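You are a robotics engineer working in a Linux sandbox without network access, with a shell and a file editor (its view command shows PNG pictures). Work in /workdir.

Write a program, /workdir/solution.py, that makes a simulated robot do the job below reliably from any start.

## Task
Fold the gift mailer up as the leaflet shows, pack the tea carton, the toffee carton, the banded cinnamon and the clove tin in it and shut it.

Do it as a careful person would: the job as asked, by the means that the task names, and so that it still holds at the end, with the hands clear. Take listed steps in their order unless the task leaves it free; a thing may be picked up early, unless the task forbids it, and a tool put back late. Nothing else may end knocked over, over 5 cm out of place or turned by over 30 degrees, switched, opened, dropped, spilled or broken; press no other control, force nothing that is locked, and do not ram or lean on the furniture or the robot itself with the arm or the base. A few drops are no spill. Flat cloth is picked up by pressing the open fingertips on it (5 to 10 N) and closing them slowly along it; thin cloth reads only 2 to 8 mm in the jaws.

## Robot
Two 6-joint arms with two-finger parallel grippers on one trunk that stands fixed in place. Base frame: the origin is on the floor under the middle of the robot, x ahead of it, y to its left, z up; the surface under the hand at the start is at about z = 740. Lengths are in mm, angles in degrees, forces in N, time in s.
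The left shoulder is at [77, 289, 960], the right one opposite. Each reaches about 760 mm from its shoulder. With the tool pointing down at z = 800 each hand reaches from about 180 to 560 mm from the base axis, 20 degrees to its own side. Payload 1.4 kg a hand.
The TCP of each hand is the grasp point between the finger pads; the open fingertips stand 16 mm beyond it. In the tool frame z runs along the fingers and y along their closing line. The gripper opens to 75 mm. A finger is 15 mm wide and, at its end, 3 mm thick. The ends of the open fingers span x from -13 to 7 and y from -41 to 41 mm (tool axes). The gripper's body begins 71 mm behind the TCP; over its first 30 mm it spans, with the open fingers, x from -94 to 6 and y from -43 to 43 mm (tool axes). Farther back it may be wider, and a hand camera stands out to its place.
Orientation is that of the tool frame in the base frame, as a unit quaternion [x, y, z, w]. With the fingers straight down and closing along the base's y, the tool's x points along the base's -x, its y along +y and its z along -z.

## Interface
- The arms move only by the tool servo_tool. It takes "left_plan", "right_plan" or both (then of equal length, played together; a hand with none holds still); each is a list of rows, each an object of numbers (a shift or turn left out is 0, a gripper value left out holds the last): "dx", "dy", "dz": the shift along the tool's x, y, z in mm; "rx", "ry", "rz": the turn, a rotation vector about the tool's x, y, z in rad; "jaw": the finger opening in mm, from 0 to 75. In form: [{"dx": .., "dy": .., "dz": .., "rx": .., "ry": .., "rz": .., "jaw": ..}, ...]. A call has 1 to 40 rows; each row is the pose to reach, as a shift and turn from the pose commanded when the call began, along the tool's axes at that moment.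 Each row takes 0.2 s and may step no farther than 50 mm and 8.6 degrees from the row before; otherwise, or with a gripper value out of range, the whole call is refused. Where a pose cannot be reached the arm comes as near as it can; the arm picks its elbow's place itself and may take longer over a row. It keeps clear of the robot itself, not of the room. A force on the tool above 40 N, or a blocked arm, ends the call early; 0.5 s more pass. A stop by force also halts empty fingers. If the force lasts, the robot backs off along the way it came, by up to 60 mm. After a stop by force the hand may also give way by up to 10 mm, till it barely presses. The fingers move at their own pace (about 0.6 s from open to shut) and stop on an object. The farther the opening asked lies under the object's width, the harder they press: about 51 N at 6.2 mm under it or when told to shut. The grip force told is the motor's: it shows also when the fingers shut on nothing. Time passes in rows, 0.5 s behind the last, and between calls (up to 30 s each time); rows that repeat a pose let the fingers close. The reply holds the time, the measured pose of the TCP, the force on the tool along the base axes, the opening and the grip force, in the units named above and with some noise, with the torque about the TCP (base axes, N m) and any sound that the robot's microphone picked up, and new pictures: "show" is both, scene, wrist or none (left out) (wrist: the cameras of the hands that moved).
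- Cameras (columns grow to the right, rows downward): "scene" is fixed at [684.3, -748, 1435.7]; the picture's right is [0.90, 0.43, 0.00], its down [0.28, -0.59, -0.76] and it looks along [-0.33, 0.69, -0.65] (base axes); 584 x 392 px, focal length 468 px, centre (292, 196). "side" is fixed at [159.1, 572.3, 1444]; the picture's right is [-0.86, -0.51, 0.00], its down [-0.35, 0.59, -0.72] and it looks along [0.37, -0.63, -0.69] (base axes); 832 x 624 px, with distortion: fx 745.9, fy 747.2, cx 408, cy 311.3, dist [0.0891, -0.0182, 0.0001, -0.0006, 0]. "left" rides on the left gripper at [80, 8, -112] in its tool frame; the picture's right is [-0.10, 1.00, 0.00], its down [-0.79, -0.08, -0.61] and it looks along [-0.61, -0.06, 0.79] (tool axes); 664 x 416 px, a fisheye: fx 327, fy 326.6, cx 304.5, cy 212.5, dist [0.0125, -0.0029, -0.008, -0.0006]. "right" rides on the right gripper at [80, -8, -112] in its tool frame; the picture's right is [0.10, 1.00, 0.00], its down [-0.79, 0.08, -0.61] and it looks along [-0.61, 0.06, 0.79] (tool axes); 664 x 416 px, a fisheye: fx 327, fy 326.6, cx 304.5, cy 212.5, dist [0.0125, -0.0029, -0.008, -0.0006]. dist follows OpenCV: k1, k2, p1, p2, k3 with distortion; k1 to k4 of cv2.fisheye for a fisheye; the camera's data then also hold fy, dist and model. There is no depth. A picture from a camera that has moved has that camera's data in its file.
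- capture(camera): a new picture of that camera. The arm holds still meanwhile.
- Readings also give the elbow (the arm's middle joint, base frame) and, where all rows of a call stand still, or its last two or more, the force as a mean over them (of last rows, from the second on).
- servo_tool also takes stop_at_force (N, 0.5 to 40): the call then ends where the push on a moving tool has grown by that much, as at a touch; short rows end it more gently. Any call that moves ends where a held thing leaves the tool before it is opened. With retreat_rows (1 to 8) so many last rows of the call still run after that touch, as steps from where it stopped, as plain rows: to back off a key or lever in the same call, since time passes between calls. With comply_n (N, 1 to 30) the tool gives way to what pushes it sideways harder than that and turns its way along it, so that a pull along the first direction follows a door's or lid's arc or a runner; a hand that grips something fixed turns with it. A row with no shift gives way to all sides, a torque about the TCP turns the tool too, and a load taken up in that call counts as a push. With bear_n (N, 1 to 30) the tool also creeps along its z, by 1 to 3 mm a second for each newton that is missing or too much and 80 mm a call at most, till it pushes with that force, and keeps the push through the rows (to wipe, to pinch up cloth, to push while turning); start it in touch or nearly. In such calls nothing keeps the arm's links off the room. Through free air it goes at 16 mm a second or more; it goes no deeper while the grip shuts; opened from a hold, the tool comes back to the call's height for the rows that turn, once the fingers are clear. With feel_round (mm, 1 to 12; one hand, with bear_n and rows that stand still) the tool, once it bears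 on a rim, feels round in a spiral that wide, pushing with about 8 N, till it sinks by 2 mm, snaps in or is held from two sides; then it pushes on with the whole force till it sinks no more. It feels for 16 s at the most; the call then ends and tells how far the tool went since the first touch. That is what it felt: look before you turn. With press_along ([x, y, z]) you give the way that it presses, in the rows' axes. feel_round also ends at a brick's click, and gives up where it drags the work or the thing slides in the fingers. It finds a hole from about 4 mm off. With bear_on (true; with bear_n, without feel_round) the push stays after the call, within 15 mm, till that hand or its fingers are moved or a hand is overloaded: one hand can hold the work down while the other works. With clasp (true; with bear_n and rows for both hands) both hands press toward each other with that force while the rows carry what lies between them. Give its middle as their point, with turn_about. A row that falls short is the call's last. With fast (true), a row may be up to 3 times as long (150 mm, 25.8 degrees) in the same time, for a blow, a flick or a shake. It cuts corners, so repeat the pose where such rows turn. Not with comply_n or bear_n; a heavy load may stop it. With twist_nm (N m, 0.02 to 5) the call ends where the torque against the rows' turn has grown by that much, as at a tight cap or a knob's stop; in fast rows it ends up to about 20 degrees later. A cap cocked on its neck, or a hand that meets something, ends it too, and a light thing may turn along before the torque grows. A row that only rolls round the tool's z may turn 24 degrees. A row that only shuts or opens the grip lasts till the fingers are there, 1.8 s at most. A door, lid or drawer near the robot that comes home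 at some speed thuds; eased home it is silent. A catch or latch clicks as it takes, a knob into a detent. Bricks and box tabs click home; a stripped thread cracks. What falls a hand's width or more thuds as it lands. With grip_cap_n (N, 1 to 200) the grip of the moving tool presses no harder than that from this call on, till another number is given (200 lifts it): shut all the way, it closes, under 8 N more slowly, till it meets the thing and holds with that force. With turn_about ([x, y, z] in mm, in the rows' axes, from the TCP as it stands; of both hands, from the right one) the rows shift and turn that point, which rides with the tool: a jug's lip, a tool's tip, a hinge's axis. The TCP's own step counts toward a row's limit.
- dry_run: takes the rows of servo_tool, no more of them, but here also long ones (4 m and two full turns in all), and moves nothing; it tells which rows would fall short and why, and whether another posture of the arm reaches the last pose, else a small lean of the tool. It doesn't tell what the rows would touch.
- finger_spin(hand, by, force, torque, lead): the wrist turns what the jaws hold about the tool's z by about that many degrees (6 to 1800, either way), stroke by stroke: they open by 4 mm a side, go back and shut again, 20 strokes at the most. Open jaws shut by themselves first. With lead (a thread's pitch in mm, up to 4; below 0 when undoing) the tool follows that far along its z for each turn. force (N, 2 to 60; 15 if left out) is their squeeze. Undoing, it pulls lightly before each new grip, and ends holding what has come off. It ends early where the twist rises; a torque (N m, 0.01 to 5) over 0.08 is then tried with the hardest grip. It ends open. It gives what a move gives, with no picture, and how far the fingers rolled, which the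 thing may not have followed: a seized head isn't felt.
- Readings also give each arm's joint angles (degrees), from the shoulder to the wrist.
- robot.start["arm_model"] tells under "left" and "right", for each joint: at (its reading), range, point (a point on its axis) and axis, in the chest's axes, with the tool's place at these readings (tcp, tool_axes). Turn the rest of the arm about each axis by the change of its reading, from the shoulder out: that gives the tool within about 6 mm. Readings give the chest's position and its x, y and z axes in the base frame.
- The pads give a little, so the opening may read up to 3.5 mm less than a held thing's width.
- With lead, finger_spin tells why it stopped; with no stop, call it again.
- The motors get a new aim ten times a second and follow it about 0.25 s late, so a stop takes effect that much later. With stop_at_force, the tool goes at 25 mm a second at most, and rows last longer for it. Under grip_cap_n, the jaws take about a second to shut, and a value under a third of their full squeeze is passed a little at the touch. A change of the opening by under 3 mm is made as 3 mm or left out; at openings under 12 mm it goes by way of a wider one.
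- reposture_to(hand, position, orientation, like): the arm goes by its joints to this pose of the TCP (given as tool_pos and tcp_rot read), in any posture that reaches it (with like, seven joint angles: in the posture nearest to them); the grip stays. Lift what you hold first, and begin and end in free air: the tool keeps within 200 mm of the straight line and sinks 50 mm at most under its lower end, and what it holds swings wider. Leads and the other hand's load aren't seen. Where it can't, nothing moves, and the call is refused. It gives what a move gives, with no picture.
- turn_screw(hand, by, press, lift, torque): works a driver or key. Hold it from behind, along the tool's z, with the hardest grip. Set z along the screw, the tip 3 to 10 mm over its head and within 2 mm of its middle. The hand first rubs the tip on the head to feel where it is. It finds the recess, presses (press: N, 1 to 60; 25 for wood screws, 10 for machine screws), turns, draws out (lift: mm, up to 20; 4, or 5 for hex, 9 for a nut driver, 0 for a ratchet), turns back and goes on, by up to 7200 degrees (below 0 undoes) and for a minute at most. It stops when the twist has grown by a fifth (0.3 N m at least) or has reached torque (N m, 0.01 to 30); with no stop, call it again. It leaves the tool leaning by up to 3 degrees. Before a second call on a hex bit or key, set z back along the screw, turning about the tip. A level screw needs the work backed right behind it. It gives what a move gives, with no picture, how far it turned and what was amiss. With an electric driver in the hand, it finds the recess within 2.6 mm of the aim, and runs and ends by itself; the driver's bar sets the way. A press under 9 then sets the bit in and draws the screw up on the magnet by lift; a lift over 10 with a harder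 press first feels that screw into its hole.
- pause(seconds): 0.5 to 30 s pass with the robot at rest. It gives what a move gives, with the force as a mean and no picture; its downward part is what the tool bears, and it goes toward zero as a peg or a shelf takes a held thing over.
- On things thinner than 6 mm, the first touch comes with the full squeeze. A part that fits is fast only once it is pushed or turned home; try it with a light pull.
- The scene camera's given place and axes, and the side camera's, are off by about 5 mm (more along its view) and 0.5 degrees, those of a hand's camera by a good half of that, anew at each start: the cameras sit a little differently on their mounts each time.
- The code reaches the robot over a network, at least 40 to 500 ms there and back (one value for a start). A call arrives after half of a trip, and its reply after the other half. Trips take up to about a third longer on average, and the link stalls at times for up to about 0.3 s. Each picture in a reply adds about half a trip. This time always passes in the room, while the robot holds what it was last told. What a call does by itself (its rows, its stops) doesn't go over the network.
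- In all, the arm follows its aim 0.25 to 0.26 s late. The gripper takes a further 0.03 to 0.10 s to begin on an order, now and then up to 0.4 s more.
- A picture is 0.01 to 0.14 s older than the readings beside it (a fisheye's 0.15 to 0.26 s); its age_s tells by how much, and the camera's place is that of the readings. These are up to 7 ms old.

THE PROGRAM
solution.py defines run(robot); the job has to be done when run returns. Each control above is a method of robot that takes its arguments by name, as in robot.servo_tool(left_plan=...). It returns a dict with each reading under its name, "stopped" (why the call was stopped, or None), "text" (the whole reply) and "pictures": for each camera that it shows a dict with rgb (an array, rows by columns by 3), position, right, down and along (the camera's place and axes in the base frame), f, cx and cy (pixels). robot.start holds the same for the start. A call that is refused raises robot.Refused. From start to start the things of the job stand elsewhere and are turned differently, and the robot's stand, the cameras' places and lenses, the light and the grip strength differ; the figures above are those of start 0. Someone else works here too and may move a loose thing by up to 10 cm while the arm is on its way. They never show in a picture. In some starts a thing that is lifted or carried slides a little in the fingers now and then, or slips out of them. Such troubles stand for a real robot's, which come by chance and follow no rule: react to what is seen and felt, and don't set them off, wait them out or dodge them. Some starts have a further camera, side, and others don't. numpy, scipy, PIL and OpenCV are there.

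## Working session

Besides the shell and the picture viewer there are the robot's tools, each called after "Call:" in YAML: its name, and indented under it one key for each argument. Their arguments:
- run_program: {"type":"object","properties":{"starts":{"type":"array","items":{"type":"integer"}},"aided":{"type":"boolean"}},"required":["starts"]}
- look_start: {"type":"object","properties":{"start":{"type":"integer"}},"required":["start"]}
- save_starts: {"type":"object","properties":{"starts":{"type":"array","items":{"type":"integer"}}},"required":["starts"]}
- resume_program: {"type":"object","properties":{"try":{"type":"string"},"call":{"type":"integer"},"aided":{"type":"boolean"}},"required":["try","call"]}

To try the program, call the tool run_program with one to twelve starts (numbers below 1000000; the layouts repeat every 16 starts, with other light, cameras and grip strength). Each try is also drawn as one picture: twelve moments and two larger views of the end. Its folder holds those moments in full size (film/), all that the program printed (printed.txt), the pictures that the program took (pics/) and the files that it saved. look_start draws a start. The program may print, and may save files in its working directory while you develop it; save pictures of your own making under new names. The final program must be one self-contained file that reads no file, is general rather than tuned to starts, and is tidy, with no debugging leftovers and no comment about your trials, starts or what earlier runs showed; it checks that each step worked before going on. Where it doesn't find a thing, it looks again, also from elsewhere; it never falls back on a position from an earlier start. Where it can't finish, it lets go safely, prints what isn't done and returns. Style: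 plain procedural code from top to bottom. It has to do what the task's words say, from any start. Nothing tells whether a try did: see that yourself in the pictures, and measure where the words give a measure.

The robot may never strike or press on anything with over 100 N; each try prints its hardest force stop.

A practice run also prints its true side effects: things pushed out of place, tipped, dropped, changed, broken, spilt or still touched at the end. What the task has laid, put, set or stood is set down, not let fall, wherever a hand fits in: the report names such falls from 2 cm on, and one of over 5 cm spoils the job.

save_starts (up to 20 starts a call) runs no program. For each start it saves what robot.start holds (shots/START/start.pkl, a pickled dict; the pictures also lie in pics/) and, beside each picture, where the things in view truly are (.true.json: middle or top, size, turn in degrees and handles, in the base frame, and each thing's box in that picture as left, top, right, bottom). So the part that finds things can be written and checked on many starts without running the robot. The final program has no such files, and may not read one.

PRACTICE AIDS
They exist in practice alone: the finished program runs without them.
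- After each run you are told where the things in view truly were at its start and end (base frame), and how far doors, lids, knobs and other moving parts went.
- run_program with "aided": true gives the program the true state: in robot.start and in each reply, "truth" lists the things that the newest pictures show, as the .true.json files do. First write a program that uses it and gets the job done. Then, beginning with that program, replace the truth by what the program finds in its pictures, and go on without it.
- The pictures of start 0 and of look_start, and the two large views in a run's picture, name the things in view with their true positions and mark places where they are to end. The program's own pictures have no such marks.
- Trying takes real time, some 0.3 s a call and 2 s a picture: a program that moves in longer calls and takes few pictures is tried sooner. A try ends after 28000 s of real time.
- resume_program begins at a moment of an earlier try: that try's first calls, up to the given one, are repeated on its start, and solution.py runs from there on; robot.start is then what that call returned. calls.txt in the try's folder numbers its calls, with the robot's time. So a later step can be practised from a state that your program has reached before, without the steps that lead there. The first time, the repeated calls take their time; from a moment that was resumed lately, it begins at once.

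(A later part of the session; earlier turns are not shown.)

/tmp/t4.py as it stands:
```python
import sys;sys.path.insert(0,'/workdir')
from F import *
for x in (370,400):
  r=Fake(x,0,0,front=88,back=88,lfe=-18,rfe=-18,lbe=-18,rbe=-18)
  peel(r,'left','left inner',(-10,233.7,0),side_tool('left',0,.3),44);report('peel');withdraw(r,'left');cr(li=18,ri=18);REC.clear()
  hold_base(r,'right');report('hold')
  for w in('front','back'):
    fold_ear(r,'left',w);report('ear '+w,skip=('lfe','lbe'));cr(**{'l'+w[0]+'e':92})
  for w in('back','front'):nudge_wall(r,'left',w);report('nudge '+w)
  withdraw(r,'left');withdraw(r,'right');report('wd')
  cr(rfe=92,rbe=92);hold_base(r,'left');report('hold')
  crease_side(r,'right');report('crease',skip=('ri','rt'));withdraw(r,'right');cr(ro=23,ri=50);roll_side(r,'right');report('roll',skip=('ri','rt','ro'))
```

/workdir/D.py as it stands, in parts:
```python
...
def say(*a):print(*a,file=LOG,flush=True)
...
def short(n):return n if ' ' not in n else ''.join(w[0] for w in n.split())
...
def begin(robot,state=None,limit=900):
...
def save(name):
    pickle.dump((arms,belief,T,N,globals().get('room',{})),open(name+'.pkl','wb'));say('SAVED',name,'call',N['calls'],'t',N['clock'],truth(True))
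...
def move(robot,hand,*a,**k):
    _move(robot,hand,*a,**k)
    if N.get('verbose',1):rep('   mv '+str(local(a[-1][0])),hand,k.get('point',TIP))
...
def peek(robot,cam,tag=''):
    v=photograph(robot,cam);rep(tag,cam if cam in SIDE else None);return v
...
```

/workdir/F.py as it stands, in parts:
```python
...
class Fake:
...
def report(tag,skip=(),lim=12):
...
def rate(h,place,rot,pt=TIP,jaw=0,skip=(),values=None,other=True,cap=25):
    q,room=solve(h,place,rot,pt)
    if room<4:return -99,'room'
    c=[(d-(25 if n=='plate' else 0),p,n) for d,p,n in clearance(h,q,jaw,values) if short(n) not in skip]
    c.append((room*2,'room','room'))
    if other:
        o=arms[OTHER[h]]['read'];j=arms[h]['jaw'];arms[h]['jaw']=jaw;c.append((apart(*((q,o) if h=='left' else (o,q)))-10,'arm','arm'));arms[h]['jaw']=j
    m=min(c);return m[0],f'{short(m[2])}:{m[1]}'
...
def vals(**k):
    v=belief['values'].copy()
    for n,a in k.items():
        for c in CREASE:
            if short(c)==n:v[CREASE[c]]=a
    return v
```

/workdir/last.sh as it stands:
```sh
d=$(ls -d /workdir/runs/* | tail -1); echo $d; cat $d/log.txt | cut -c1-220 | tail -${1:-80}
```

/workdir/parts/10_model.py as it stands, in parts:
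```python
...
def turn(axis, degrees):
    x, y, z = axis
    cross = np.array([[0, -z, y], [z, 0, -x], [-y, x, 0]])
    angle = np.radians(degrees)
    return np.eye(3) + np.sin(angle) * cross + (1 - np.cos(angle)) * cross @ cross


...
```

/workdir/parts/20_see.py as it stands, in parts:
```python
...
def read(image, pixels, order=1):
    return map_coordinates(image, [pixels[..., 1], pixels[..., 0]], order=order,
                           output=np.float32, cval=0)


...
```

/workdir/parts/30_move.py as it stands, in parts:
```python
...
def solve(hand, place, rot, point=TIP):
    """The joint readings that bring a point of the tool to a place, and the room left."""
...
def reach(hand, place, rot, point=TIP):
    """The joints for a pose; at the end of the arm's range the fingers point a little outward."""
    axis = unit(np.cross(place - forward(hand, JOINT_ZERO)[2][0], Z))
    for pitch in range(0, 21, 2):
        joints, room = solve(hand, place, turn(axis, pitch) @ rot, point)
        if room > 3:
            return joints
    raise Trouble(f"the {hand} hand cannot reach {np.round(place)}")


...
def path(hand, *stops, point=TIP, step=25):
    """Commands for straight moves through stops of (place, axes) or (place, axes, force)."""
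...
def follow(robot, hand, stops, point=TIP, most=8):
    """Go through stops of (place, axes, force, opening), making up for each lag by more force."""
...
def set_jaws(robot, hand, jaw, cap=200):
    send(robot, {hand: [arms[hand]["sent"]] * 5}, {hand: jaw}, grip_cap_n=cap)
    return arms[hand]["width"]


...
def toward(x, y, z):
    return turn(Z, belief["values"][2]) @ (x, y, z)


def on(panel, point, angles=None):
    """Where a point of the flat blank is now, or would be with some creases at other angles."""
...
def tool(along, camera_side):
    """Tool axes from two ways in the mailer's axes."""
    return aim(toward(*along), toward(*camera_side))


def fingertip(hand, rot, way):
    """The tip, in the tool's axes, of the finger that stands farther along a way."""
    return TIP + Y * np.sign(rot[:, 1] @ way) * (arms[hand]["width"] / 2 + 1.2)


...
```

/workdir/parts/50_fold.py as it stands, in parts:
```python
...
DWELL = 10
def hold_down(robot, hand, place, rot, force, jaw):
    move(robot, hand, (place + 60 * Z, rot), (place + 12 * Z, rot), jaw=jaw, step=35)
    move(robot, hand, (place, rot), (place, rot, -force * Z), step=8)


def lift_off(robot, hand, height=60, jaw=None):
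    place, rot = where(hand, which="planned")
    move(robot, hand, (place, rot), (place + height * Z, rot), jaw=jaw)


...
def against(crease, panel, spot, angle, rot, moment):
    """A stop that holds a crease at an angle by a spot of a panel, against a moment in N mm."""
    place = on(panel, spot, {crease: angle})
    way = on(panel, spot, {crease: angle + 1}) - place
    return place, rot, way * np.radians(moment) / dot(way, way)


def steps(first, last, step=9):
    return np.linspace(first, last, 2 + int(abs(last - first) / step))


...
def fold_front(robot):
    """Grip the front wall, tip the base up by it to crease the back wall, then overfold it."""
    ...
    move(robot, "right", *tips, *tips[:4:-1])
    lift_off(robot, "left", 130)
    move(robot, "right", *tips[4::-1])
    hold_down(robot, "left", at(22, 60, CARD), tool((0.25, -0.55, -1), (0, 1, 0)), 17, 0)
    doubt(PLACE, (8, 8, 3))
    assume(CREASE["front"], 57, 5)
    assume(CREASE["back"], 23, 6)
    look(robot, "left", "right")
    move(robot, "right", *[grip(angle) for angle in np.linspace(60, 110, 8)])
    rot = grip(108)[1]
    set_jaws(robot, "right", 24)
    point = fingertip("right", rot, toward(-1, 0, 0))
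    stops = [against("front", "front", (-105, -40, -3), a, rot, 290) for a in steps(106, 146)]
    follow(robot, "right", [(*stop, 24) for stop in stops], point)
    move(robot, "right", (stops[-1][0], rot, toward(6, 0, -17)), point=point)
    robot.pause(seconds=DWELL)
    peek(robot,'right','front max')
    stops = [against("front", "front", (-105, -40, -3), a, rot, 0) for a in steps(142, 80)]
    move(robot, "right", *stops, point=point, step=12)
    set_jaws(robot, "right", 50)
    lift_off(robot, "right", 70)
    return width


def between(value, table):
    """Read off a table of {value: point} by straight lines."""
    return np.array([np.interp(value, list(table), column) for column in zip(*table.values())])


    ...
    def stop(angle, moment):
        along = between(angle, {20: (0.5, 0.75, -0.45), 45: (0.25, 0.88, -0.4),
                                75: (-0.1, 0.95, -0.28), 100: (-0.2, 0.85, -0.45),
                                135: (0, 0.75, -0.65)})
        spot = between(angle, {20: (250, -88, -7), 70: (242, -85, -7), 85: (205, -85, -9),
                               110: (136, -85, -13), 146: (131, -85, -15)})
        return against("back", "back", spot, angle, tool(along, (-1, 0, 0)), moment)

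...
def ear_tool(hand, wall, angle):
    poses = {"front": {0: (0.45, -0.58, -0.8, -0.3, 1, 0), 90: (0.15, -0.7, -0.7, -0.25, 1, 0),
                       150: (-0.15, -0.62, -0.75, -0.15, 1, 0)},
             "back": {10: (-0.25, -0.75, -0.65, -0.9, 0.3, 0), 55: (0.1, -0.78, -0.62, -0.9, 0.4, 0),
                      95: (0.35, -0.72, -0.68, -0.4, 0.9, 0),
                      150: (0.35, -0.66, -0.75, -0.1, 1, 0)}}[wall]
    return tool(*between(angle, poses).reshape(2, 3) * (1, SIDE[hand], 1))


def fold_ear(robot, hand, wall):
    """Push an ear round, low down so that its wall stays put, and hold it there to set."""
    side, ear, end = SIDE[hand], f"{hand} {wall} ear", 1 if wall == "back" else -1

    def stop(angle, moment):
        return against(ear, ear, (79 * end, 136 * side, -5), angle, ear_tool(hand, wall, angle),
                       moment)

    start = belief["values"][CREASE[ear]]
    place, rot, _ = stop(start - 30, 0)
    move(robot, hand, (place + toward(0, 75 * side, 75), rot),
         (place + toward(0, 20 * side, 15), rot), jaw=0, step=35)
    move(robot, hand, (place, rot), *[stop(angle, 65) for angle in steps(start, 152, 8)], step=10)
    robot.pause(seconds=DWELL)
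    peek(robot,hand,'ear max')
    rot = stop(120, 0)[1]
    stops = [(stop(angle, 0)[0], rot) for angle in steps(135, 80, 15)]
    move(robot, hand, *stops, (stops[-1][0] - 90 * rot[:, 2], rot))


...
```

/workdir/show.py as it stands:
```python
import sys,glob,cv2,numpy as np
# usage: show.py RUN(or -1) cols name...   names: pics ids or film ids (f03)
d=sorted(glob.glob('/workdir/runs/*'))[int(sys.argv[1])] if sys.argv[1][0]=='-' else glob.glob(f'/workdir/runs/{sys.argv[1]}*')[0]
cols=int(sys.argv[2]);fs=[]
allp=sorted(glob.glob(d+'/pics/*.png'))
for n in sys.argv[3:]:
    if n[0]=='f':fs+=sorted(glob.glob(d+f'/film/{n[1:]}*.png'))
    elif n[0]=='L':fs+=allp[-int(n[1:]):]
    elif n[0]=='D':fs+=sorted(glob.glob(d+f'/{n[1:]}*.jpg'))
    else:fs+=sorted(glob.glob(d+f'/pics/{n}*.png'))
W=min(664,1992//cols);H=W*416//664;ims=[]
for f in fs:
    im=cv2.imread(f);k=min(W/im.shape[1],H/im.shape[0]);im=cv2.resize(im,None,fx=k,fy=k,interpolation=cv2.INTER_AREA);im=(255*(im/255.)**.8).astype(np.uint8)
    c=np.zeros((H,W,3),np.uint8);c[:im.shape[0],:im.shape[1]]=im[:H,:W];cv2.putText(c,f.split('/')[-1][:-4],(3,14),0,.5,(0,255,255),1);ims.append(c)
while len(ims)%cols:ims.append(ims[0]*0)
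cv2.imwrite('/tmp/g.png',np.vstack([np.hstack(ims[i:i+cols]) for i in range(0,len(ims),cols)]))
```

Call:
resume_program:
  try: "021_start4"
  call: 23
  aided: true

```text
start 4: the program ran to its end; ended at 322 s after 95 calls; force stops 0; side effects: gift is still touched; picture: runs/042_start4/film.png
truly, at the start (base frame, mm): gift mailer middle [456.0, -7.0, 741.0], turned -88.0 degrees; tea carton middle [565.0, 373.0, 750.0], turned 68.0 degrees; gift mailer inside top [460.0, -7.0, 743.0], turned -88.0 degrees; toffee carton middle [311.0, 275.0, 749.0], turned 109.0 degrees; banded cinnamon middle [339.0, -291.0, 749.0], turned 128.0 degrees; clove tin middle [448.0, -308.0, 749.0], turned 89.0 degrees; gift mailer left front ear middle [364.0, 114.0, 741.0], turned to -0.0 degrees (shut 90.0, open 0.0); gift mailer left inner wall middle [447.0, 197.0, 741.0], turned to 0.0 degrees (shut 90.0, open 0.0); gift mailer left wall top middle [449.0, 163.0, 741.0], turned to 0.0 degrees (shut 90.0, open 0.0); gift mailer right front ear middle [375.0, -135.0, 741.0], turned to -0.0 degrees (shut 90.0, open 0.0); gift mailer left outer wall middle [450.0, 128.0, 741.0], turned to -0.0 degrees (shut 90.0, open 0.0); gift mailer front wall middle [368.0, -11.0, 741.0], turned to 0.0 degrees (shut 90.0, open 0.0); gift mailer right outer wall middle [462.0, -142.0, 741.0], turned to -0.0 degrees (shut 90.0, open 0.0); gift mailer right wall top middle [463.0, -176.0, 741.0], turned to 0.0 degrees (shut 90.0, open 0.0); gift mailer right inner wall middle [465.0, -211.0, 741.0], turned to 0.0 degrees (shut 90.0, open 0.0); gift mailer left back ear middle [537.0, 122.0, 741.0], turned to 0.0 degrees (shut 90.0, open 0.0)
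truly, at the end (base frame, mm): gift mailer middle [407.0, -9.0, 741.0], turned -82.0 degrees; tea carton middle [565.0, 373.0, 750.0], turned 68.0 degrees; gift mailer inside top [411.0, -8.0, 743.0], turned -82.0 degrees; toffee carton middle [311.0, 275.0, 749.0], turned 109.0 degrees; banded cinnamon middle [339.0, -291.0, 749.0], turned 128.0 degrees; clove tin middle [448.0, -308.0, 749.0], turned 89.0 degrees; gift mailer left front ear middle [344.0, 83.0, 780.0], turned to 91.2 degrees (shut 90.0, open 0.0); gift mailer left back ear middle [433.0, 96.0, 777.0], turned to 89.1 degrees (shut 90.0, open 0.0); gift mailer front wall middle [335.0, -19.0, 768.0], turned to 59.3 degrees (shut 90.0, open 0.0); gift mailer back wall middle [471.0, 0.0, 772.0], turned to 75.6 degrees (shut 90.0, open 0.0); gift mailer left outer wall middle [389.0, 125.0, 742.0], turned to 0.0 degrees (shut 90.0, open 0.0); gift mailer right front ear middle [371.0, -114.0, 780.0], turned to 91.6 degrees (shut 90.0, open 0.0); gift mailer right inner wall middle [435.0, -211.0, 742.0], turned to 0.8 degrees (shut 90.0, open 0.0); gift mailer right wall top middle [430.0, -177.0, 742.0], turned to 0.4 degrees (shut 90.0, open 0.0); gift mailer left wall top middle [384.0, 160.0, 742.0], turned to 0.1 degrees (shut 90.0, open 0.0); gift mailer right outer wall middle [426.0, -142.0, 742.0], turned to 0.0 degrees (shut 90.0, open 0.0)
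truly, parts that move: gift mailer left front ear turns from 90 (shut) to 0 (open) degrees: -0 at the start, -0 to 152.9 on the way, 91.2 at the end; gift mailer left inner wall turns from 90 (shut) to 0 (open) degrees: 0 at the start, 0 to 46.9 on the way, 19.8 at the end; gift mailer left wall top turns from 90 (shut) to 0 (open) degrees: 0 at the start, -0.4 to 0.7 on the way, 0.1 at the end; gift mailer right front ear turns from 90 (shut) to 0 (open) degrees: -0 at the start, -0 to 153.6 on the way, 91.6 at the end; gift mailer left outer wall turns from 90 (shut) to 0 (open) degrees: -0 at the start, -0.1 to 2.4 on the way, 0 at the end; gift mailer front wall turns from 90 (shut) to 0 (open) degrees: 0 at the start, 0 to 114.2 on the way, 59.3 at the end; gift mailer right outer wall turns from 90 (shut) to 0 (open) degrees: -0 at the start, -0.1 to 1 on the way, 0 at the end; gift mailer right wall top turns from 90 (shut) to 0 (open) degrees: 0 at the start, 0 to 1.4 on the way, 0.4 at the end
```

```bash
cd /workdir; ./last.sh 90 | grep -v "^  fit" | cut -c1-200
```

```text
/workdir/runs/042_start4
front max r [-23.  -43.1  21.4] F [  7.8  -0.6 -17.2] w 24.8 [405 -12 6] front=114 back=22
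('front', 2.9) r [-56.1 -40.  115.1] F [ 0.2 -0.2  0.1] w 49.8 [406 -13 6] front=67 back=22
SAVED c call 51 t 105.5 [406 -13 6][406.  -11.2   6.4] front=67/67 back=22/21
back max [407 -13 6] front=67 back=151 lid=7 lbe=-13? rbe=-40
 r [  -9.6 -189.1  150.9] F [ 0.3 -0.1 -1. ] w 0.0 [407 -13 6] front=67? back=151? lbe=-19 rbe=-19
SAVED d call 68 t 169.3 [407 -13 6][407.5 -13.6   6.3] front=67?/67 back=151?/90 lid=1?/2 lbe=-19/-19 rbe=-19/-19
('peel', 65.9) l [-17.9 210.3  71.2] F [ 0.  -0.2  0.2] w 74.9 [408 -6 8] front=67? back=151? lbe=-19 li=20 rbe=-19?
('peel', 70.8) r [ -18.5 -206.    69.8] F [-0.2  0.1  1.1] w 74.9 [407 -8 8] front=67? back=151? lbe=-19? li=20 rbe=-19
SAVED d2 call 88 t 230.9 [407 -8 8][409.3  -9.1   7.8] front=67?/67 back=151?/90 lid=1?/2 lbe=-19/-19 li=20/20 rbe=-19/-19 ri=1/20
hold r [ -2.7 -38.1   5. ] F [  0.7   1.1 -21.9] w 39.8 [407 -8 8] front=67 back=80 lbe=-19? li=20 rbe=-19
ear max l [-50.2  70.4  29.7] F [-0.8 -0.5  0.2] w 0.0 [407 -8 8] front=59 back=80 lfe=153 lbe=-19 li=20? rbe=-19
ear rest l [-30.9 173.  101.4] F [-0.2 -0.4  0.1] w 0.0 [407 -8 8] front=59 back=80 lfe=91 lbe=-19? li=20 rbe=-19
ear max l [40.1 65.2 30. ] F [ 1.2 -0.7 -0.7] w 0.0 [407 -8 8] front=59 back=76 lfe=91 lbe=150 lw=49 li=20? rbe=-19
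ear rest l [ -6.2 172.1  84.5] F [-0.3 -0.3  0.1] w 0.0 [407 -8 8] front=59 back=76 lfe=91 lbe=89 lw=49? li=20 rbe=-19
 [407 -9 8] front=59? back=76? lid=-2? lfe=91 lbe=89 lw=49 li=20 rbe=-19?
 l [-11.7 189.6 148.4] F [0.2 0.6 0.6] w 0.0 [407 -9 8] front=59? back=76? lid=-2? lfe=91 lbe=89 lw=49 li=20 rbe=-19?
hold l [-6.7 39.6  5.4] F [  0.9  -1.3 -22.6] w 40.0 [407 -9 8] front=59 back=76 lid=-2 lfe=91 lbe=89 lw=49 li=20 rbe=-19?
ear max r [-52.  -70.1  31.3] F [-1.   0.7 -0.7] w 0.0 [407 -9 8] front=59 back=76 lid=-2? lfe=91 lbe=89 lw=49? li=20? rfe=154 rbe=-19
ear rest r [ -37.9 -172.1  103.4] F [-0.2 -0.4  0.7] w 0.0 [407 -9 8] front=59 back=76 lid=-2? lfe=91 lbe=89 lw=49? li=20? rfe=92 rbe=-19?
TROUBLE the right hand cannot reach [ 515. -190.  832.]
```

```bash
cd /workdir; python - <<'E'
s=open('parts/50_fold.py').read()
a=s.index('             "back": {10: (-0.25');b=s.index('    return tool(*between(angle, poses)')
s=s[:a]+'''             "back": {10: (-0.1, -0.75, -0.65, -1, 0, 0), 50: (0.3, -0.72, -0.65, -1, 0, 0),
                      90: (0.8, -0.65, -0.65, -1, 0, 0), 150: (1, -0.6, -0.68, -1, 0, 0)}}[wall]
'''+s[b:]
s=s.replace("stop(start - 30, 0)","stop(start - 22, 0)")
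s=s.replace('''    move(robot, "right", *[grip(angle) for angle in np.linspace(60, 110, 8)])
''','''    save('b2')
    overfold_front(robot)
    return width


def overfold_front(robot):
    def grip(angle):
        return (on("front", (-91, -40, 0), {"front": angle}),
                turn(toward(0, 1, 0), angle - 90) @ tool((0, 0.65, -1), (0, -1, 0)))

    N['verbose']=1
    move(robot, "right", *[grip(angle) for angle in np.linspace(60, 110, 8)]);peek(robot,'left')
''').replace('''    lift_off(robot, "right", 70)
    return width
''','''    lift_off(robot, "right", 70)
''').replace('''    follow(robot, "right", [(*stop, 24) for stop in stops], point)
''','''    follow(robot, "right", [(*stop, 24) for stop in stops], point);peek(robot,'left');peek(robot,'scene')
''')
open('parts/50_fold.py','w').write(s)
s=open('parts/30_move.py').read()
s=s.replace("for pitch in range(0, 21, 2)","for pitch in range(0, 31, 2)")
open('parts/30_move.py','w').write(s)
E
cp solution.py /tmp/seq1.py
sed -i "s/for w in('front','back'):\$/for w in('back','front'):/" /tmp/t4.py /tmp/seq1.py; python /tmp/t4.py | grep "ear\|nudge"
cat > solution.py <<'E'
import sys; sys.path.insert(0,'/workdir')
from D import *
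def run(robot):
    robot=begin(robot,'021_start4/b',limit=1500);N['verbose']=0
    try:
        w=fold_front(robot);peek(robot,'right',('front',w))
    except Trouble as e:say('TROUBLE',e)
E
```

```text
Traceback (most recent call last):
  File "/tmp/t4.py", line 8, in <module>
    fold_ear(r,'left',w);report('ear '+w,skip=('lfe','lbe'));cr(**{'l'+w[0]+'e':92})
    ~~~~~~~~^^^^^^^^^^^^
  File "/workdir/parts/50_fold.py", line 184, in fold_ear
    move(robot, hand, *stops, (stops[-1][0] - 90 * rot[:, 2], rot))
    ~~~~^^^^^^^^^^^^^^^^^^^^^^^^^^^^^^^^^^^^^^^^^^^^^^^^^^^^^^^^^^^
  File "/workdir/D.py", line 107, in move
    _move(robot,hand,*a,**k)
    ~~~~~^^^^^^^^^^^^^^^^^^^
  File "/workdir/parts/30_move.py", line 160, in move
    send(robot, {hand: path(hand, *stops, point=point, step=step)}, jaws, **options)
                       ~~~~^^^^^^^^^^^^^^^^^^^^^^^^^^^^^^^^^^^^^^
  File "/workdir/parts/30_move.py", line 87, in path
    joints = reach(hand, place + (goal - place) * part,
  File "/workdir/parts/30_move.py", line 63, in reach
    raise Trouble(f"the {hand} hand cannot reach {np.round(place)}")
D.Trouble: the left hand cannot reach [330. 155. 812.]
```

Call:
resume_program:
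  try: "021_start4"
  call: 23
  aided: true

```text
start 4: the program ran to its end; ended at 106 s after 29 calls; force stops 0; side effects: gift is still touched; picture: runs/043_start4/film.png
truly, at the start (base frame, mm): gift mailer middle [456.0, -7.0, 741.0], turned -88.0 degrees; tea carton middle [565.0, 373.0, 750.0], turned 68.0 degrees; gift mailer inside top [460.0, -7.0, 743.0], turned -88.0 degrees; toffee carton middle [311.0, 275.0, 749.0], turned 109.0 degrees; banded cinnamon middle [339.0, -291.0, 749.0], turned 128.0 degrees; clove tin middle [448.0, -308.0, 749.0], turned 89.0 degrees; gift mailer left front ear middle [364.0, 114.0, 741.0], turned to -0.0 degrees (shut 90.0, open 0.0); gift mailer left inner wall middle [447.0, 197.0, 741.0], turned to 0.0 degrees (shut 90.0, open 0.0); gift mailer left wall top middle [449.0, 163.0, 741.0], turned to 0.0 degrees (shut 90.0, open 0.0); gift mailer right front ear middle [375.0, -135.0, 741.0], turned to -0.0 degrees (shut 90.0, open 0.0); gift mailer left outer wall middle [450.0, 128.0, 741.0], turned to -0.0 degrees (shut 90.0, open 0.0); gift mailer front wall middle [368.0, -11.0, 741.0], turned to 0.0 degrees (shut 90.0, open 0.0); gift mailer right outer wall middle [462.0, -142.0, 741.0], turned to -0.0 degrees (shut 90.0, open 0.0); gift mailer right wall top middle [463.0, -176.0, 741.0], turned to 0.0 degrees (shut 90.0, open 0.0); gift mailer right inner wall middle [465.0, -211.0, 741.0], turned to 0.0 degrees (shut 90.0, open 0.0); gift mailer left back ear middle [537.0, 122.0, 741.0], turned to 0.0 degrees (shut 90.0, open 0.0)
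truly, at the end (base frame, mm): gift mailer middle [403.0, -15.0, 741.0], turned -83.0 degrees; tea carton middle [565.0, 373.0, 750.0], turned 68.0 degrees; gift mailer inside top [407.0, -15.0, 743.0], turned -83.0 degrees; toffee carton middle [311.0, 275.0, 749.0], turned 109.0 degrees; banded cinnamon middle [339.0, -291.0, 749.0], turned 128.0 degrees; clove tin middle [448.0, -308.0, 749.0], turned 89.0 degrees; gift mailer left outer wall middle [386.0, 119.0, 742.0], turned to 0.2 degrees (shut 90.0, open 0.0); gift mailer left front ear middle [322.0, 101.0, 770.0], turned to 0.1 degrees (shut 90.0, open 0.0); gift mailer left back ear middle [471.0, 119.0, 753.0], turned to 0.2 degrees (shut 90.0, open 0.0); gift mailer left wall top middle [382.0, 153.0, 742.0], turned to 0.7 degrees (shut 90.0, open 0.0); gift mailer front wall middle [337.0, -23.0, 771.0], turned to 71.3 degrees (shut 90.0, open 0.0); gift mailer back wall middle [488.0, -5.0, 754.0], turned to 22.5 degrees (shut 90.0, open 0.0); gift mailer right front ear middle [353.0, -147.0, 770.0], turned to 0.1 degrees (shut 90.0, open 0.0); gift mailer left inner wall middle [378.0, 187.0, 742.0], turned to -0.0 degrees (shut 90.0, open 0.0); gift mailer left lid wing middle [553.0, 120.0, 787.0], turned to 0.3 degrees (shut 90.0, open 0.0); gift mailer right outer wall middle [420.0, -149.0, 742.0], turned to 0.1 degrees (shut 90.0, open 0.0)
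truly, parts that move: gift mailer left front ear turns from 90 (shut) to 0 (open) degrees: -0 at the start, -0 to 0.1 on the way, 0.1 at the end; gift mailer left inner wall turns from 90 (shut) to 0 (open) degrees: 0 at the start, 0 to 0 on the way, -0 at the end; gift mailer left wall top turns from 90 (shut) to 0 (open) degrees: 0 at the start, 0 to 0.7 on the way, 0.7 at the end; gift mailer right front ear turns from 90 (shut) to 0 (open) degrees: -0 at the start, -0 to 0.1 on the way, 0.1 at the end; gift mailer left outer wall turns from 90 (shut) to 0 (open) degrees: -0 at the start, -0 to 2.3 on the way, 0.2 at the end; gift mailer front wall turns from 90 (shut) to 0 (open) degrees: 0 at the start, 0 to 120.9 on the way, 71.3 at the end; gift mailer right outer wall turns from 90 (shut) to 0 (open) degrees: -0 at the start, -0 to 1 on the way, 0.1 at the end; gift mailer right wall top turns from 90 (shut) to 0 (open) degrees: 0 at the start, 0 to 0.8 on the way, 0.6 at the end
```

```bash
cd /workdir; ./last.sh 90 | cut -c1-200; python show.py -1 3 L6
```

```text
/workdir/runs/043_start4
  fit ['9le', '10ri'] 480 0.7 [395 -13 3][394.  -13.6   3.2] front=58/58 back=24/23
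SAVED b2 call 34 t 72.2 [395 -13 3][394.  -13.6   3.2] front=58/58 back=24/23
   mv [-44.7 -40.   33.8] r [-45.1 -40.5  35.9] F [-0.   0.3 -0.3] w 2.7 [395 -13 3] front=109 back=24
 l [12.6 63.   6.6] F [  2.   -1.7 -21.9] w 0.0 [395 -13 3] front=109 back=24
   mv [-46.  -40.   48.8] r [-36.1 -43.   41.6] F [ 4.5 -0.1  2. ] w 23.9 [401 -15 6] front=108 back=23
   mv [-39.5 -40.   46.9] r [-33.3 -43.1  43.8] F [3.7 0.9 1.1] w 23.9 [402 -15 7] front=108 back=22
   mv [-33.3 -40.   44.1] r [-31.7 -43.3  42.3] F [3.3 0.8 0.3] w 23.9 [402 -15 7] front=111 back=22
   mv [-27.6 -40.   40.5] r [-29.1 -42.7  41.4] F [ 3.1  1.5 -1.1] w 23.9 [402 -15 7] front=115 back=22
   mv [-22.5 -40.   36.1] r [-25.  -42.1  40. ] F [ 2.7  2.8 -4.7] w 23.9 [402 -15 7] front=121 back=22
   mv [-18. -40.  31.] r [-26.6 -40.9  37.7] F [ 3.   2.4 -5.1] w 23.9 [402 -15 7] front=121 back=22
 l [16.3 62.   7.4] F [  1.5  -1.4 -21. ] w 0.0 [402 -15 7] front=121 back=22
 [402 -15 7] front=121 back=22
   mv [-18. -40.  31.] r [-27.1 -43.9  30.3] F [  6.4   0.5 -18. ] w 24.6 [403 -15 7] front=121 back=22
front max r [-14.9 -44.   25.7] F [  7.1   0.6 -18.5] w 24.6 [403 -15 7] front=121 back=22
   mv [-67.9 -40.   48.6] r [-68.8 -40.2  48.1] F [ 0.2  0.  -0. ] w 23.7 [403 -15 7] front=75 back=22
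   mv [-55.4 -40.  114.6] r [-55.5 -40.  115.3] F [ 0.1 -0.2  0.4] w 49.6 [403 -15 7] front=71 back=22
('front', 2.7) r [-55.5 -40.  115.3] F [ 0.1 -0.2  0.4] w 49.6 [403 -15 7] front=71 back=22
```

View /tmp/g.png

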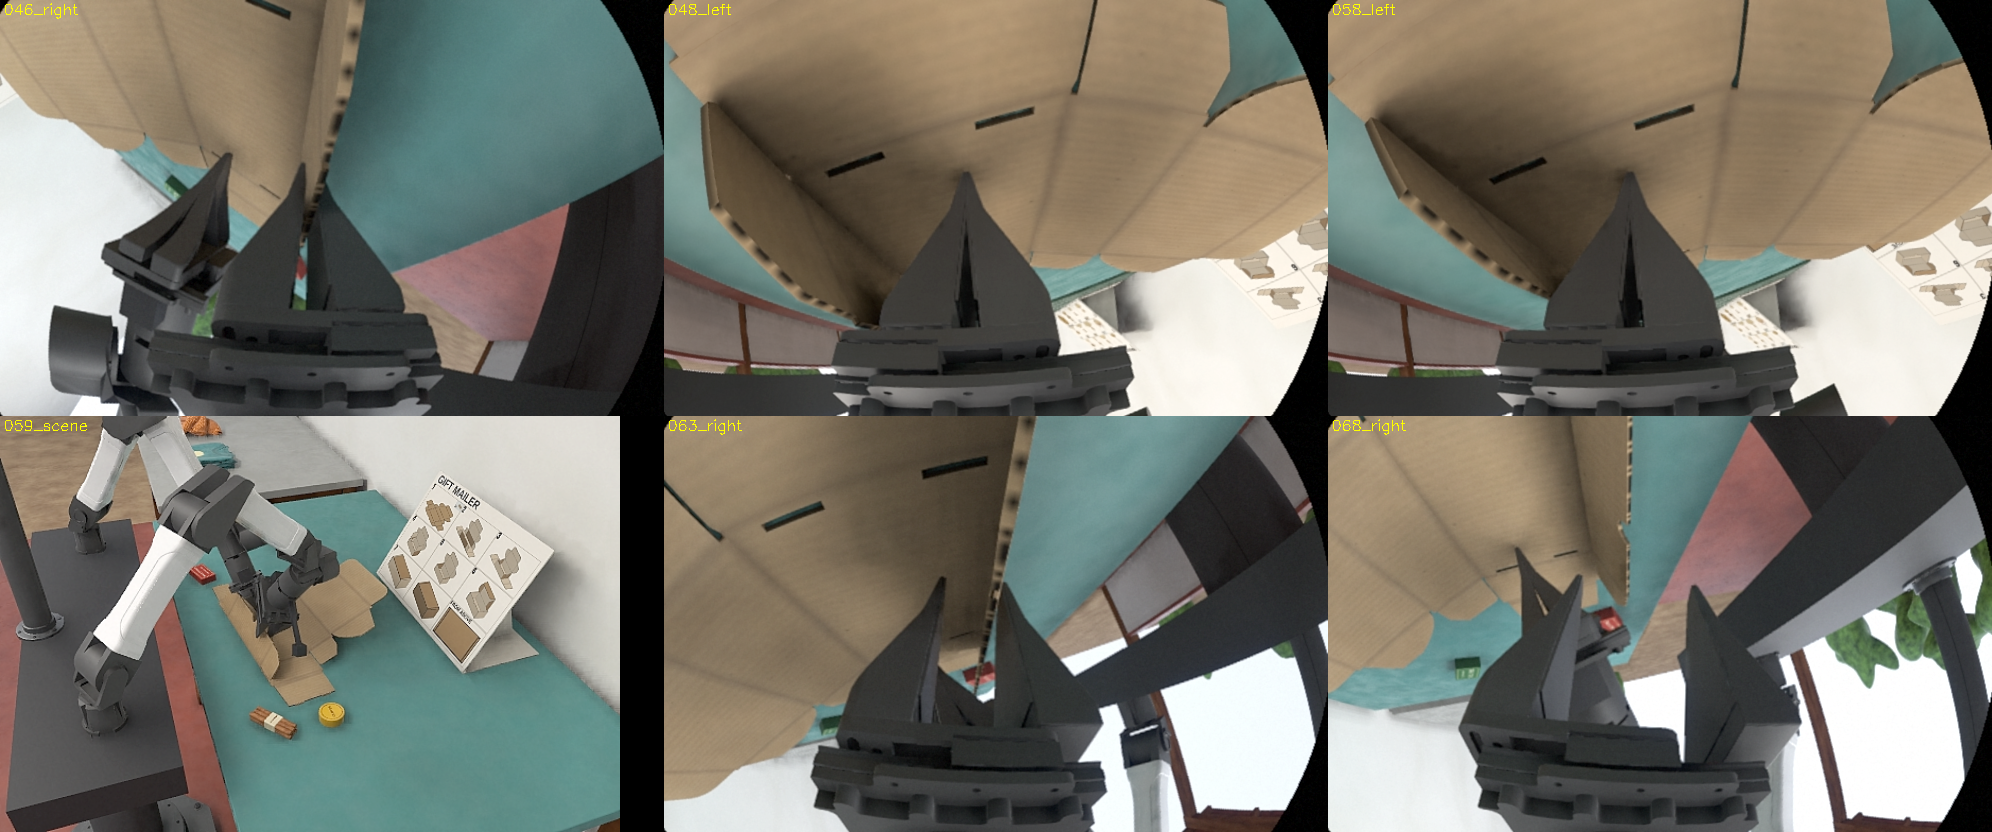

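```bash
cd /workdir; cat > /tmp/t7.py <<'E'
import sys;sys.path.insert(0,'/workdir')
from F import *
for x,yaw in ((360,0),(400,5),(400,-5)):
 r=Fake(x,0,yaw,front=60,back=23)
 hold_down(r, "left", at(22, 60, CARD), tool((0.25, -0.55, -1), (0, 1, 0)), 17, 0)
 for v in(-40,-70):
  for lean in(.65,.85,1.05,1.3):
    out=[]
    for a in(60,110,135,152):
        pl=on("front", (-91, v, 0), {"front": a});rot=turn(toward(0, 1, 0), a - 90) @ tool((0, lean, -1), (0, -1, 0))
        q,room=solve('right',pl,rot);rr=np.minimum(q-JOINT_LOW,JOINT_HIGH-q)
        c=rate('right',pl,rot,jaw=3,skip=('front','rfe','base'),values=vals(front=a))
        out.append(f'{a}: {room:.0f}J{rr.argmin()+1} {c[0]:.0f}{c[1]}')
    print(x,yaw,v,lean,' | '.join(out))
E
python /tmp/t7.py
```

```text
360 0 -40 0.65 60: 20J3 15plate:arm | 110: 50J5 16arm:arm | 135: 16J4 17arm:arm | 152: -22J4 -99room
360 0 -40 0.85 60: 15J3 11plate:arm | 110: 44J5 30arm:arm | 135: 24J4 28ri:cam | 152: -9J4 -99room
360 0 -40 1.05 60: 12J3 6plate:arm | 110: 39J5 33ri:cam | 135: 29J5 16ri:cam | 152: -0J4 -99room
360 0 -40 1.3 60: 10J3 -1plate:arm | 110: 34J5 17ri:cam | 135: 25J5 4ri:cam | 152: 8J4 -9ri:cam
360 0 -70 0.65 60: 14J3 13plate:arm | 110: 50J5 44ro:finger | 135: 15J4 30room:room | 152: -18J4 -99room
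360 0 -70 0.85 60: 10J3 9plate:arm | 110: 44J5 42ro:finger | 135: 21J4 28ri:cam | 152: -10J4 -99room
360 0 -70 1.05 60: 8J3 4plate:arm | 110: 39J5 33ri:cam | 135: 27J4 16ri:cam | 152: -3J4 -99room
360 0 -70 1.3 60: 6J3 -1plate:arm | 110: 33J5 17ri:cam | 135: 26J5 4ri:cam | 152: 3J4 -99room
400 5 -40 0.65 60: 25J3 40table:finger | 110: 41J4 16arm:arm | 135: -8J4 -99room | 152: -198J4 -99room
400 5 -40 0.85 60: 22J3 38table:finger | 110: 44J5 30arm:arm | 135: 1J4 -99room | 152: -138J4 -99room
400 5 -40 1.05 60: 20J3 36table:finger | 110: 38J5 33ri:cam | 135: 8J4 16ri:cam | 152: -85J4 -99room
400 5 -40 1.3 60: 19J3 23table:cam | 110: 33J5 17ri:cam | 135: 14J4 4ri:cam | 152: -29J4 -99room
400 5 -70 0.65 60: 21J3 40table:finger | 110: 39J4 44ro:finger | 135: -7J4 -99room | 152: -170J4 -99room
400 5 -70 0.85 60: 19J3 37room:room | 110: 43J4 42ro:finger | 135: -0J4 -99room | 152: -117J4 -99room
400 5 -70 1.05 60: 17J3 35room:room | 110: 39J5 33ri:cam | 135: 5J4 9room:room | 152: -70J4 -99room
400 5 -70 1.3 60: 17J3 23table:cam | 110: 33J5 17ri:cam | 135: 9J4 4ri:cam | 152: -32J4 -99room
400 -5 -40 0.65 60: 27J3 40table:finger | 110: 50J5 16arm:arm | 135: 13J4 17arm:arm | 152: -70J4 -99room
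400 -5 -40 0.85 60: 22J3 34plate:arm | 110: 45J5 30arm:arm | 135: 23J4 28ri:cam | 152: -18J4 -99room
400 -5 -40 1.05 60: 19J3 26plate:arm | 110: 40J5 33ri:cam | 135: 28J5 16ri:cam | 152: -3J4 -99room
400 -5 -40 1.3 60: 17J3 17plate:arm | 110: 35J5 17ri:cam | 135: 24J5 4ri:cam | 152: 9J4 -9ri:cam
400 -5 -70 0.65 60: 21J3 38plate:arm | 110: 50J5 44ro:finger | 135: 13J4 25room:room | 152: -31J4 -99room
400 -5 -70 0.85 60: 17J3 30plate:arm | 110: 44J5 42ro:finger | 135: 21J4 28ri:cam | 152: -15J4 -99room
400 -5 -70 1.05 60: 14J3 23plate:arm | 110: 39J5 33ri:cam | 135: 28J4 16ri:cam | 152: -6J4 -99room
400 -5 -70 1.3 60: 12J3 14plate:arm | 110: 34J5 17ri:cam | 135: 25J5 4ri:cam | 152: 4J4 -99room
```

```bash
cd /workdir; python - <<'E'
s=open('parts/50_fold.py').read()
a=s.index("    save('b2')");b=s.index('def between')
s=s[:a]+'''    move(robot, "right", *[grip(angle) for angle in steps(60, 128, 7)])
    rot = grip(128)[1]
    set_jaws(robot, "right", 20)
    point = fingertip("right", rot, toward(-1, 0, 0))

    def stop(angle, moment):
        return against("front", "front", (-103, -40, -3), angle, rot, moment)

    place = stop(146, 0)[0]
    move(robot, "right", stop(126, 240), stop(136, 280), (place, rot, toward(3, 0, -8)),
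         (place, rot, toward(5.5, 0, -18)), point=point, step=5)
    robot.pause(seconds=DWELL)
    peek(robot,'right','front max')
    move(robot, "right", *[stop(angle, 0) for angle in steps(142, 125)], point=point, step=12)
    stops = [(stop(angle, 0)[0], grip(angle)[1]) for angle in steps(120, 80)]
    move(robot, "right", *stops, point=point, jaw=35)
    lift_off(robot, "right", 70)
    return width


'''+s[b:]
s=s.replace("@ tool((0, 0.65, -1), (0, -1, 0)))\n\n    place, rot = grip(60)","@ tool((0, 0.8, -1), (0, -1, 0)))\n\n    place, rot = grip(60)")
s=s.replace("(stops[-1][0] - 90 * rot[:, 2], rot))","(stops[-1][0] + toward(-10, 65 * side, 60), rot))")
open('parts/50_fold.py','w').write(s)
E
python /tmp/t4.py | grep "ear\|nudge"; cat > /tmp/t7.py <<'E'
import sys;sys.path.insert(0,'/workdir')
from F import *
for x,yaw in ((365,0),(395,4),(395,-4)):
 r=Fake(x,0,yaw,front=20);fold_front(r);report('front',skip=[short(n) for n in NAMES])
E
python /tmp/t7.py; cp /tmp/seq1.py solution.py
```

```text
ear back l n=54 room 14(J3) apart 69
ear front l n=59 room 7(J3) apart 44 | lid body 10@47
nudge back l n=37 room 23(J4) apart 98 | back finger -1@23 | lid finger 7@23 | lbe finger 0@23 | lw finger -1@22
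nudge front l n=41 room 12(J3) apart 66 | front finger 0@27 | lfe finger 2@27
ear back l n=54 room 11(J4) apart 69
ear front l n=59 room 13(J3) apart 44 | lid body 10@47
nudge back l n=37 room 15(J4) apart 98 | back finger -1@23 | lid finger 7@23 | lbe finger 0@23 | lw finger -1@22
nudge front l n=41 room 17(J3) apart 66 | front finger 0@27 | lfe finger 2@27
front l n=53 room 23(J4) apart 66
front r n=119 room 14(J3) apart 37 | plate arm 19@25
front l n=53 room 23(J4) apart 66
front r n=119 room 11(J4) apart 37
front l n=54 room 22(J4) apart 66
front r n=118 room 19(J3) apart 37 | plate arm 37@24
```

Call:
resume_program:
  try: "021_start4"
  call: 23
  aided: true

```text
start 4: the program ran to its end; ended at 425 s after 139 calls; force stops 0; side effects: gift is still touched; gift right front ear is still touched; picture: runs/044_start4/film.png
truly, at the start (base frame, mm): gift mailer middle [456.0, -7.0, 741.0], turned -88.0 degrees; tea carton middle [565.0, 373.0, 750.0], turned 68.0 degrees; gift mailer inside top [460.0, -7.0, 743.0], turned -88.0 degrees; toffee carton middle [311.0, 275.0, 749.0], turned 109.0 degrees; banded cinnamon middle [339.0, -291.0, 749.0], turned 128.0 degrees; clove tin middle [448.0, -308.0, 749.0], turned 89.0 degrees; gift mailer left front ear middle [364.0, 114.0, 741.0], turned to -0.0 degrees (shut 90.0, open 0.0); gift mailer left inner wall middle [447.0, 197.0, 741.0], turned to 0.0 degrees (shut 90.0, open 0.0); gift mailer left wall top middle [449.0, 163.0, 741.0], turned to 0.0 degrees (shut 90.0, open 0.0); gift mailer right front ear middle [375.0, -135.0, 741.0], turned to -0.0 degrees (shut 90.0, open 0.0); gift mailer left outer wall middle [450.0, 128.0, 741.0], turned to -0.0 degrees (shut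 90.0, open 0.0); gift mailer front wall middle [368.0, -11.0, 741.0], turned to 0.0 degrees (shut 90.0, open 0.0); gift mailer right outer wall middle [462.0, -142.0, 741.0], turned to -0.0 degrees (shut 90.0, open 0.0); gift mailer right wall top middle [463.0, -176.0, 741.0], turned to 0.0 degrees (shut 90.0, open 0.0); gift mailer right inner wall middle [465.0, -211.0, 741.0], turned to 0.0 degrees (shut 90.0, open 0.0); gift mailer left back ear middle [537.0, 122.0, 741.0], turned to 0.0 degrees (shut 90.0, open 0.0)
truly, at the end (base frame, mm): gift mailer middle [404.0, -11.0, 741.0], turned -84.0 degrees; tea carton middle [565.0, 373.0, 750.0], turned 68.0 degrees; gift mailer inside top [408.0, -10.0, 743.0], turned -84.0 degrees; toffee carton middle [311.0, 275.0, 749.0], turned 109.0 degrees; banded cinnamon middle [339.0, -291.0, 749.0], turned 128.0 degrees; clove tin middle [448.0, -308.0, 749.0], turned 89.0 degrees; gift mailer right front ear middle [375.0, -112.0, 777.0], turned to 94.1 degrees (shut 90.0, open 0.0); gift mailer right outer wall middle [418.0, -145.0, 742.0], turned to 0.2 degrees (shut 90.0, open 0.0); gift mailer right back ear middle [454.0, -106.0, 777.0], turned to 88.8 degrees (shut 90.0, open 0.0); gift mailer left front ear middle [354.0, 84.0, 777.0], turned to 92.3 degrees (shut 90.0, open 0.0); gift mailer front wall middle [340.0, -17.0, 772.0], turned to 74.8 degrees (shut 90.0, open 0.0); gift mailer right wall top middle [422.0, -179.0, 742.0], turned to 0.8 degrees (shut 90.0, open 0.0); gift mailer back wall middle [468.0, -4.0, 772.0], turned to 76.5 degrees (shut 90.0, open 0.0); gift mailer left outer wall middle [390.0, 124.0, 742.0], turned to 0.1 degrees (shut 90.0, open 0.0); gift mailer left back ear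 middle [461.0, 120.0, 769.0], turned to -16.2 degrees (shut 90.0, open 0.0); gift mailer right inner wall middle [426.0, -214.0, 742.0], turned to -0.1 degrees (shut 90.0, open 0.0)
truly, parts that move: gift mailer left front ear turns from 90 (shut) to 0 (open) degrees: -0 at the start, -0 to 154.9 on the way, 92.3 at the end; gift mailer left inner wall turns from 90 (shut) to 0 (open) degrees: 0 at the start, 0 to 42.4 on the way, 16.6 at the end; gift mailer left wall top turns from 90 (shut) to 0 (open) degrees: 0 at the start, -0.4 to 7.1 on the way, 0.9 at the end; gift mailer right front ear turns from 90 (shut) to 0 (open) degrees: -0 at the start, -0 to 156.1 on the way, 94.1 at the end; gift mailer left outer wall turns from 90 (shut) to 0 (open) degrees: -0 at the start, -0.2 to 2.3 on the way, 0.1 at the end; gift mailer front wall turns from 90 (shut) to 0 (open) degrees: 0 at the start, 0 to 122.1 on the way, 74.8 at the end; gift mailer right outer wall turns from 90 (shut) to 0 (open) degrees: -0 at the start, -0.2 to 0.7 on the way, 0.2 at the end; gift mailer right wall top turns from 90 (shut) to 0 (open) degrees: 0 at the start, 0 to 2.2 on the way, 0.8 at the end
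```

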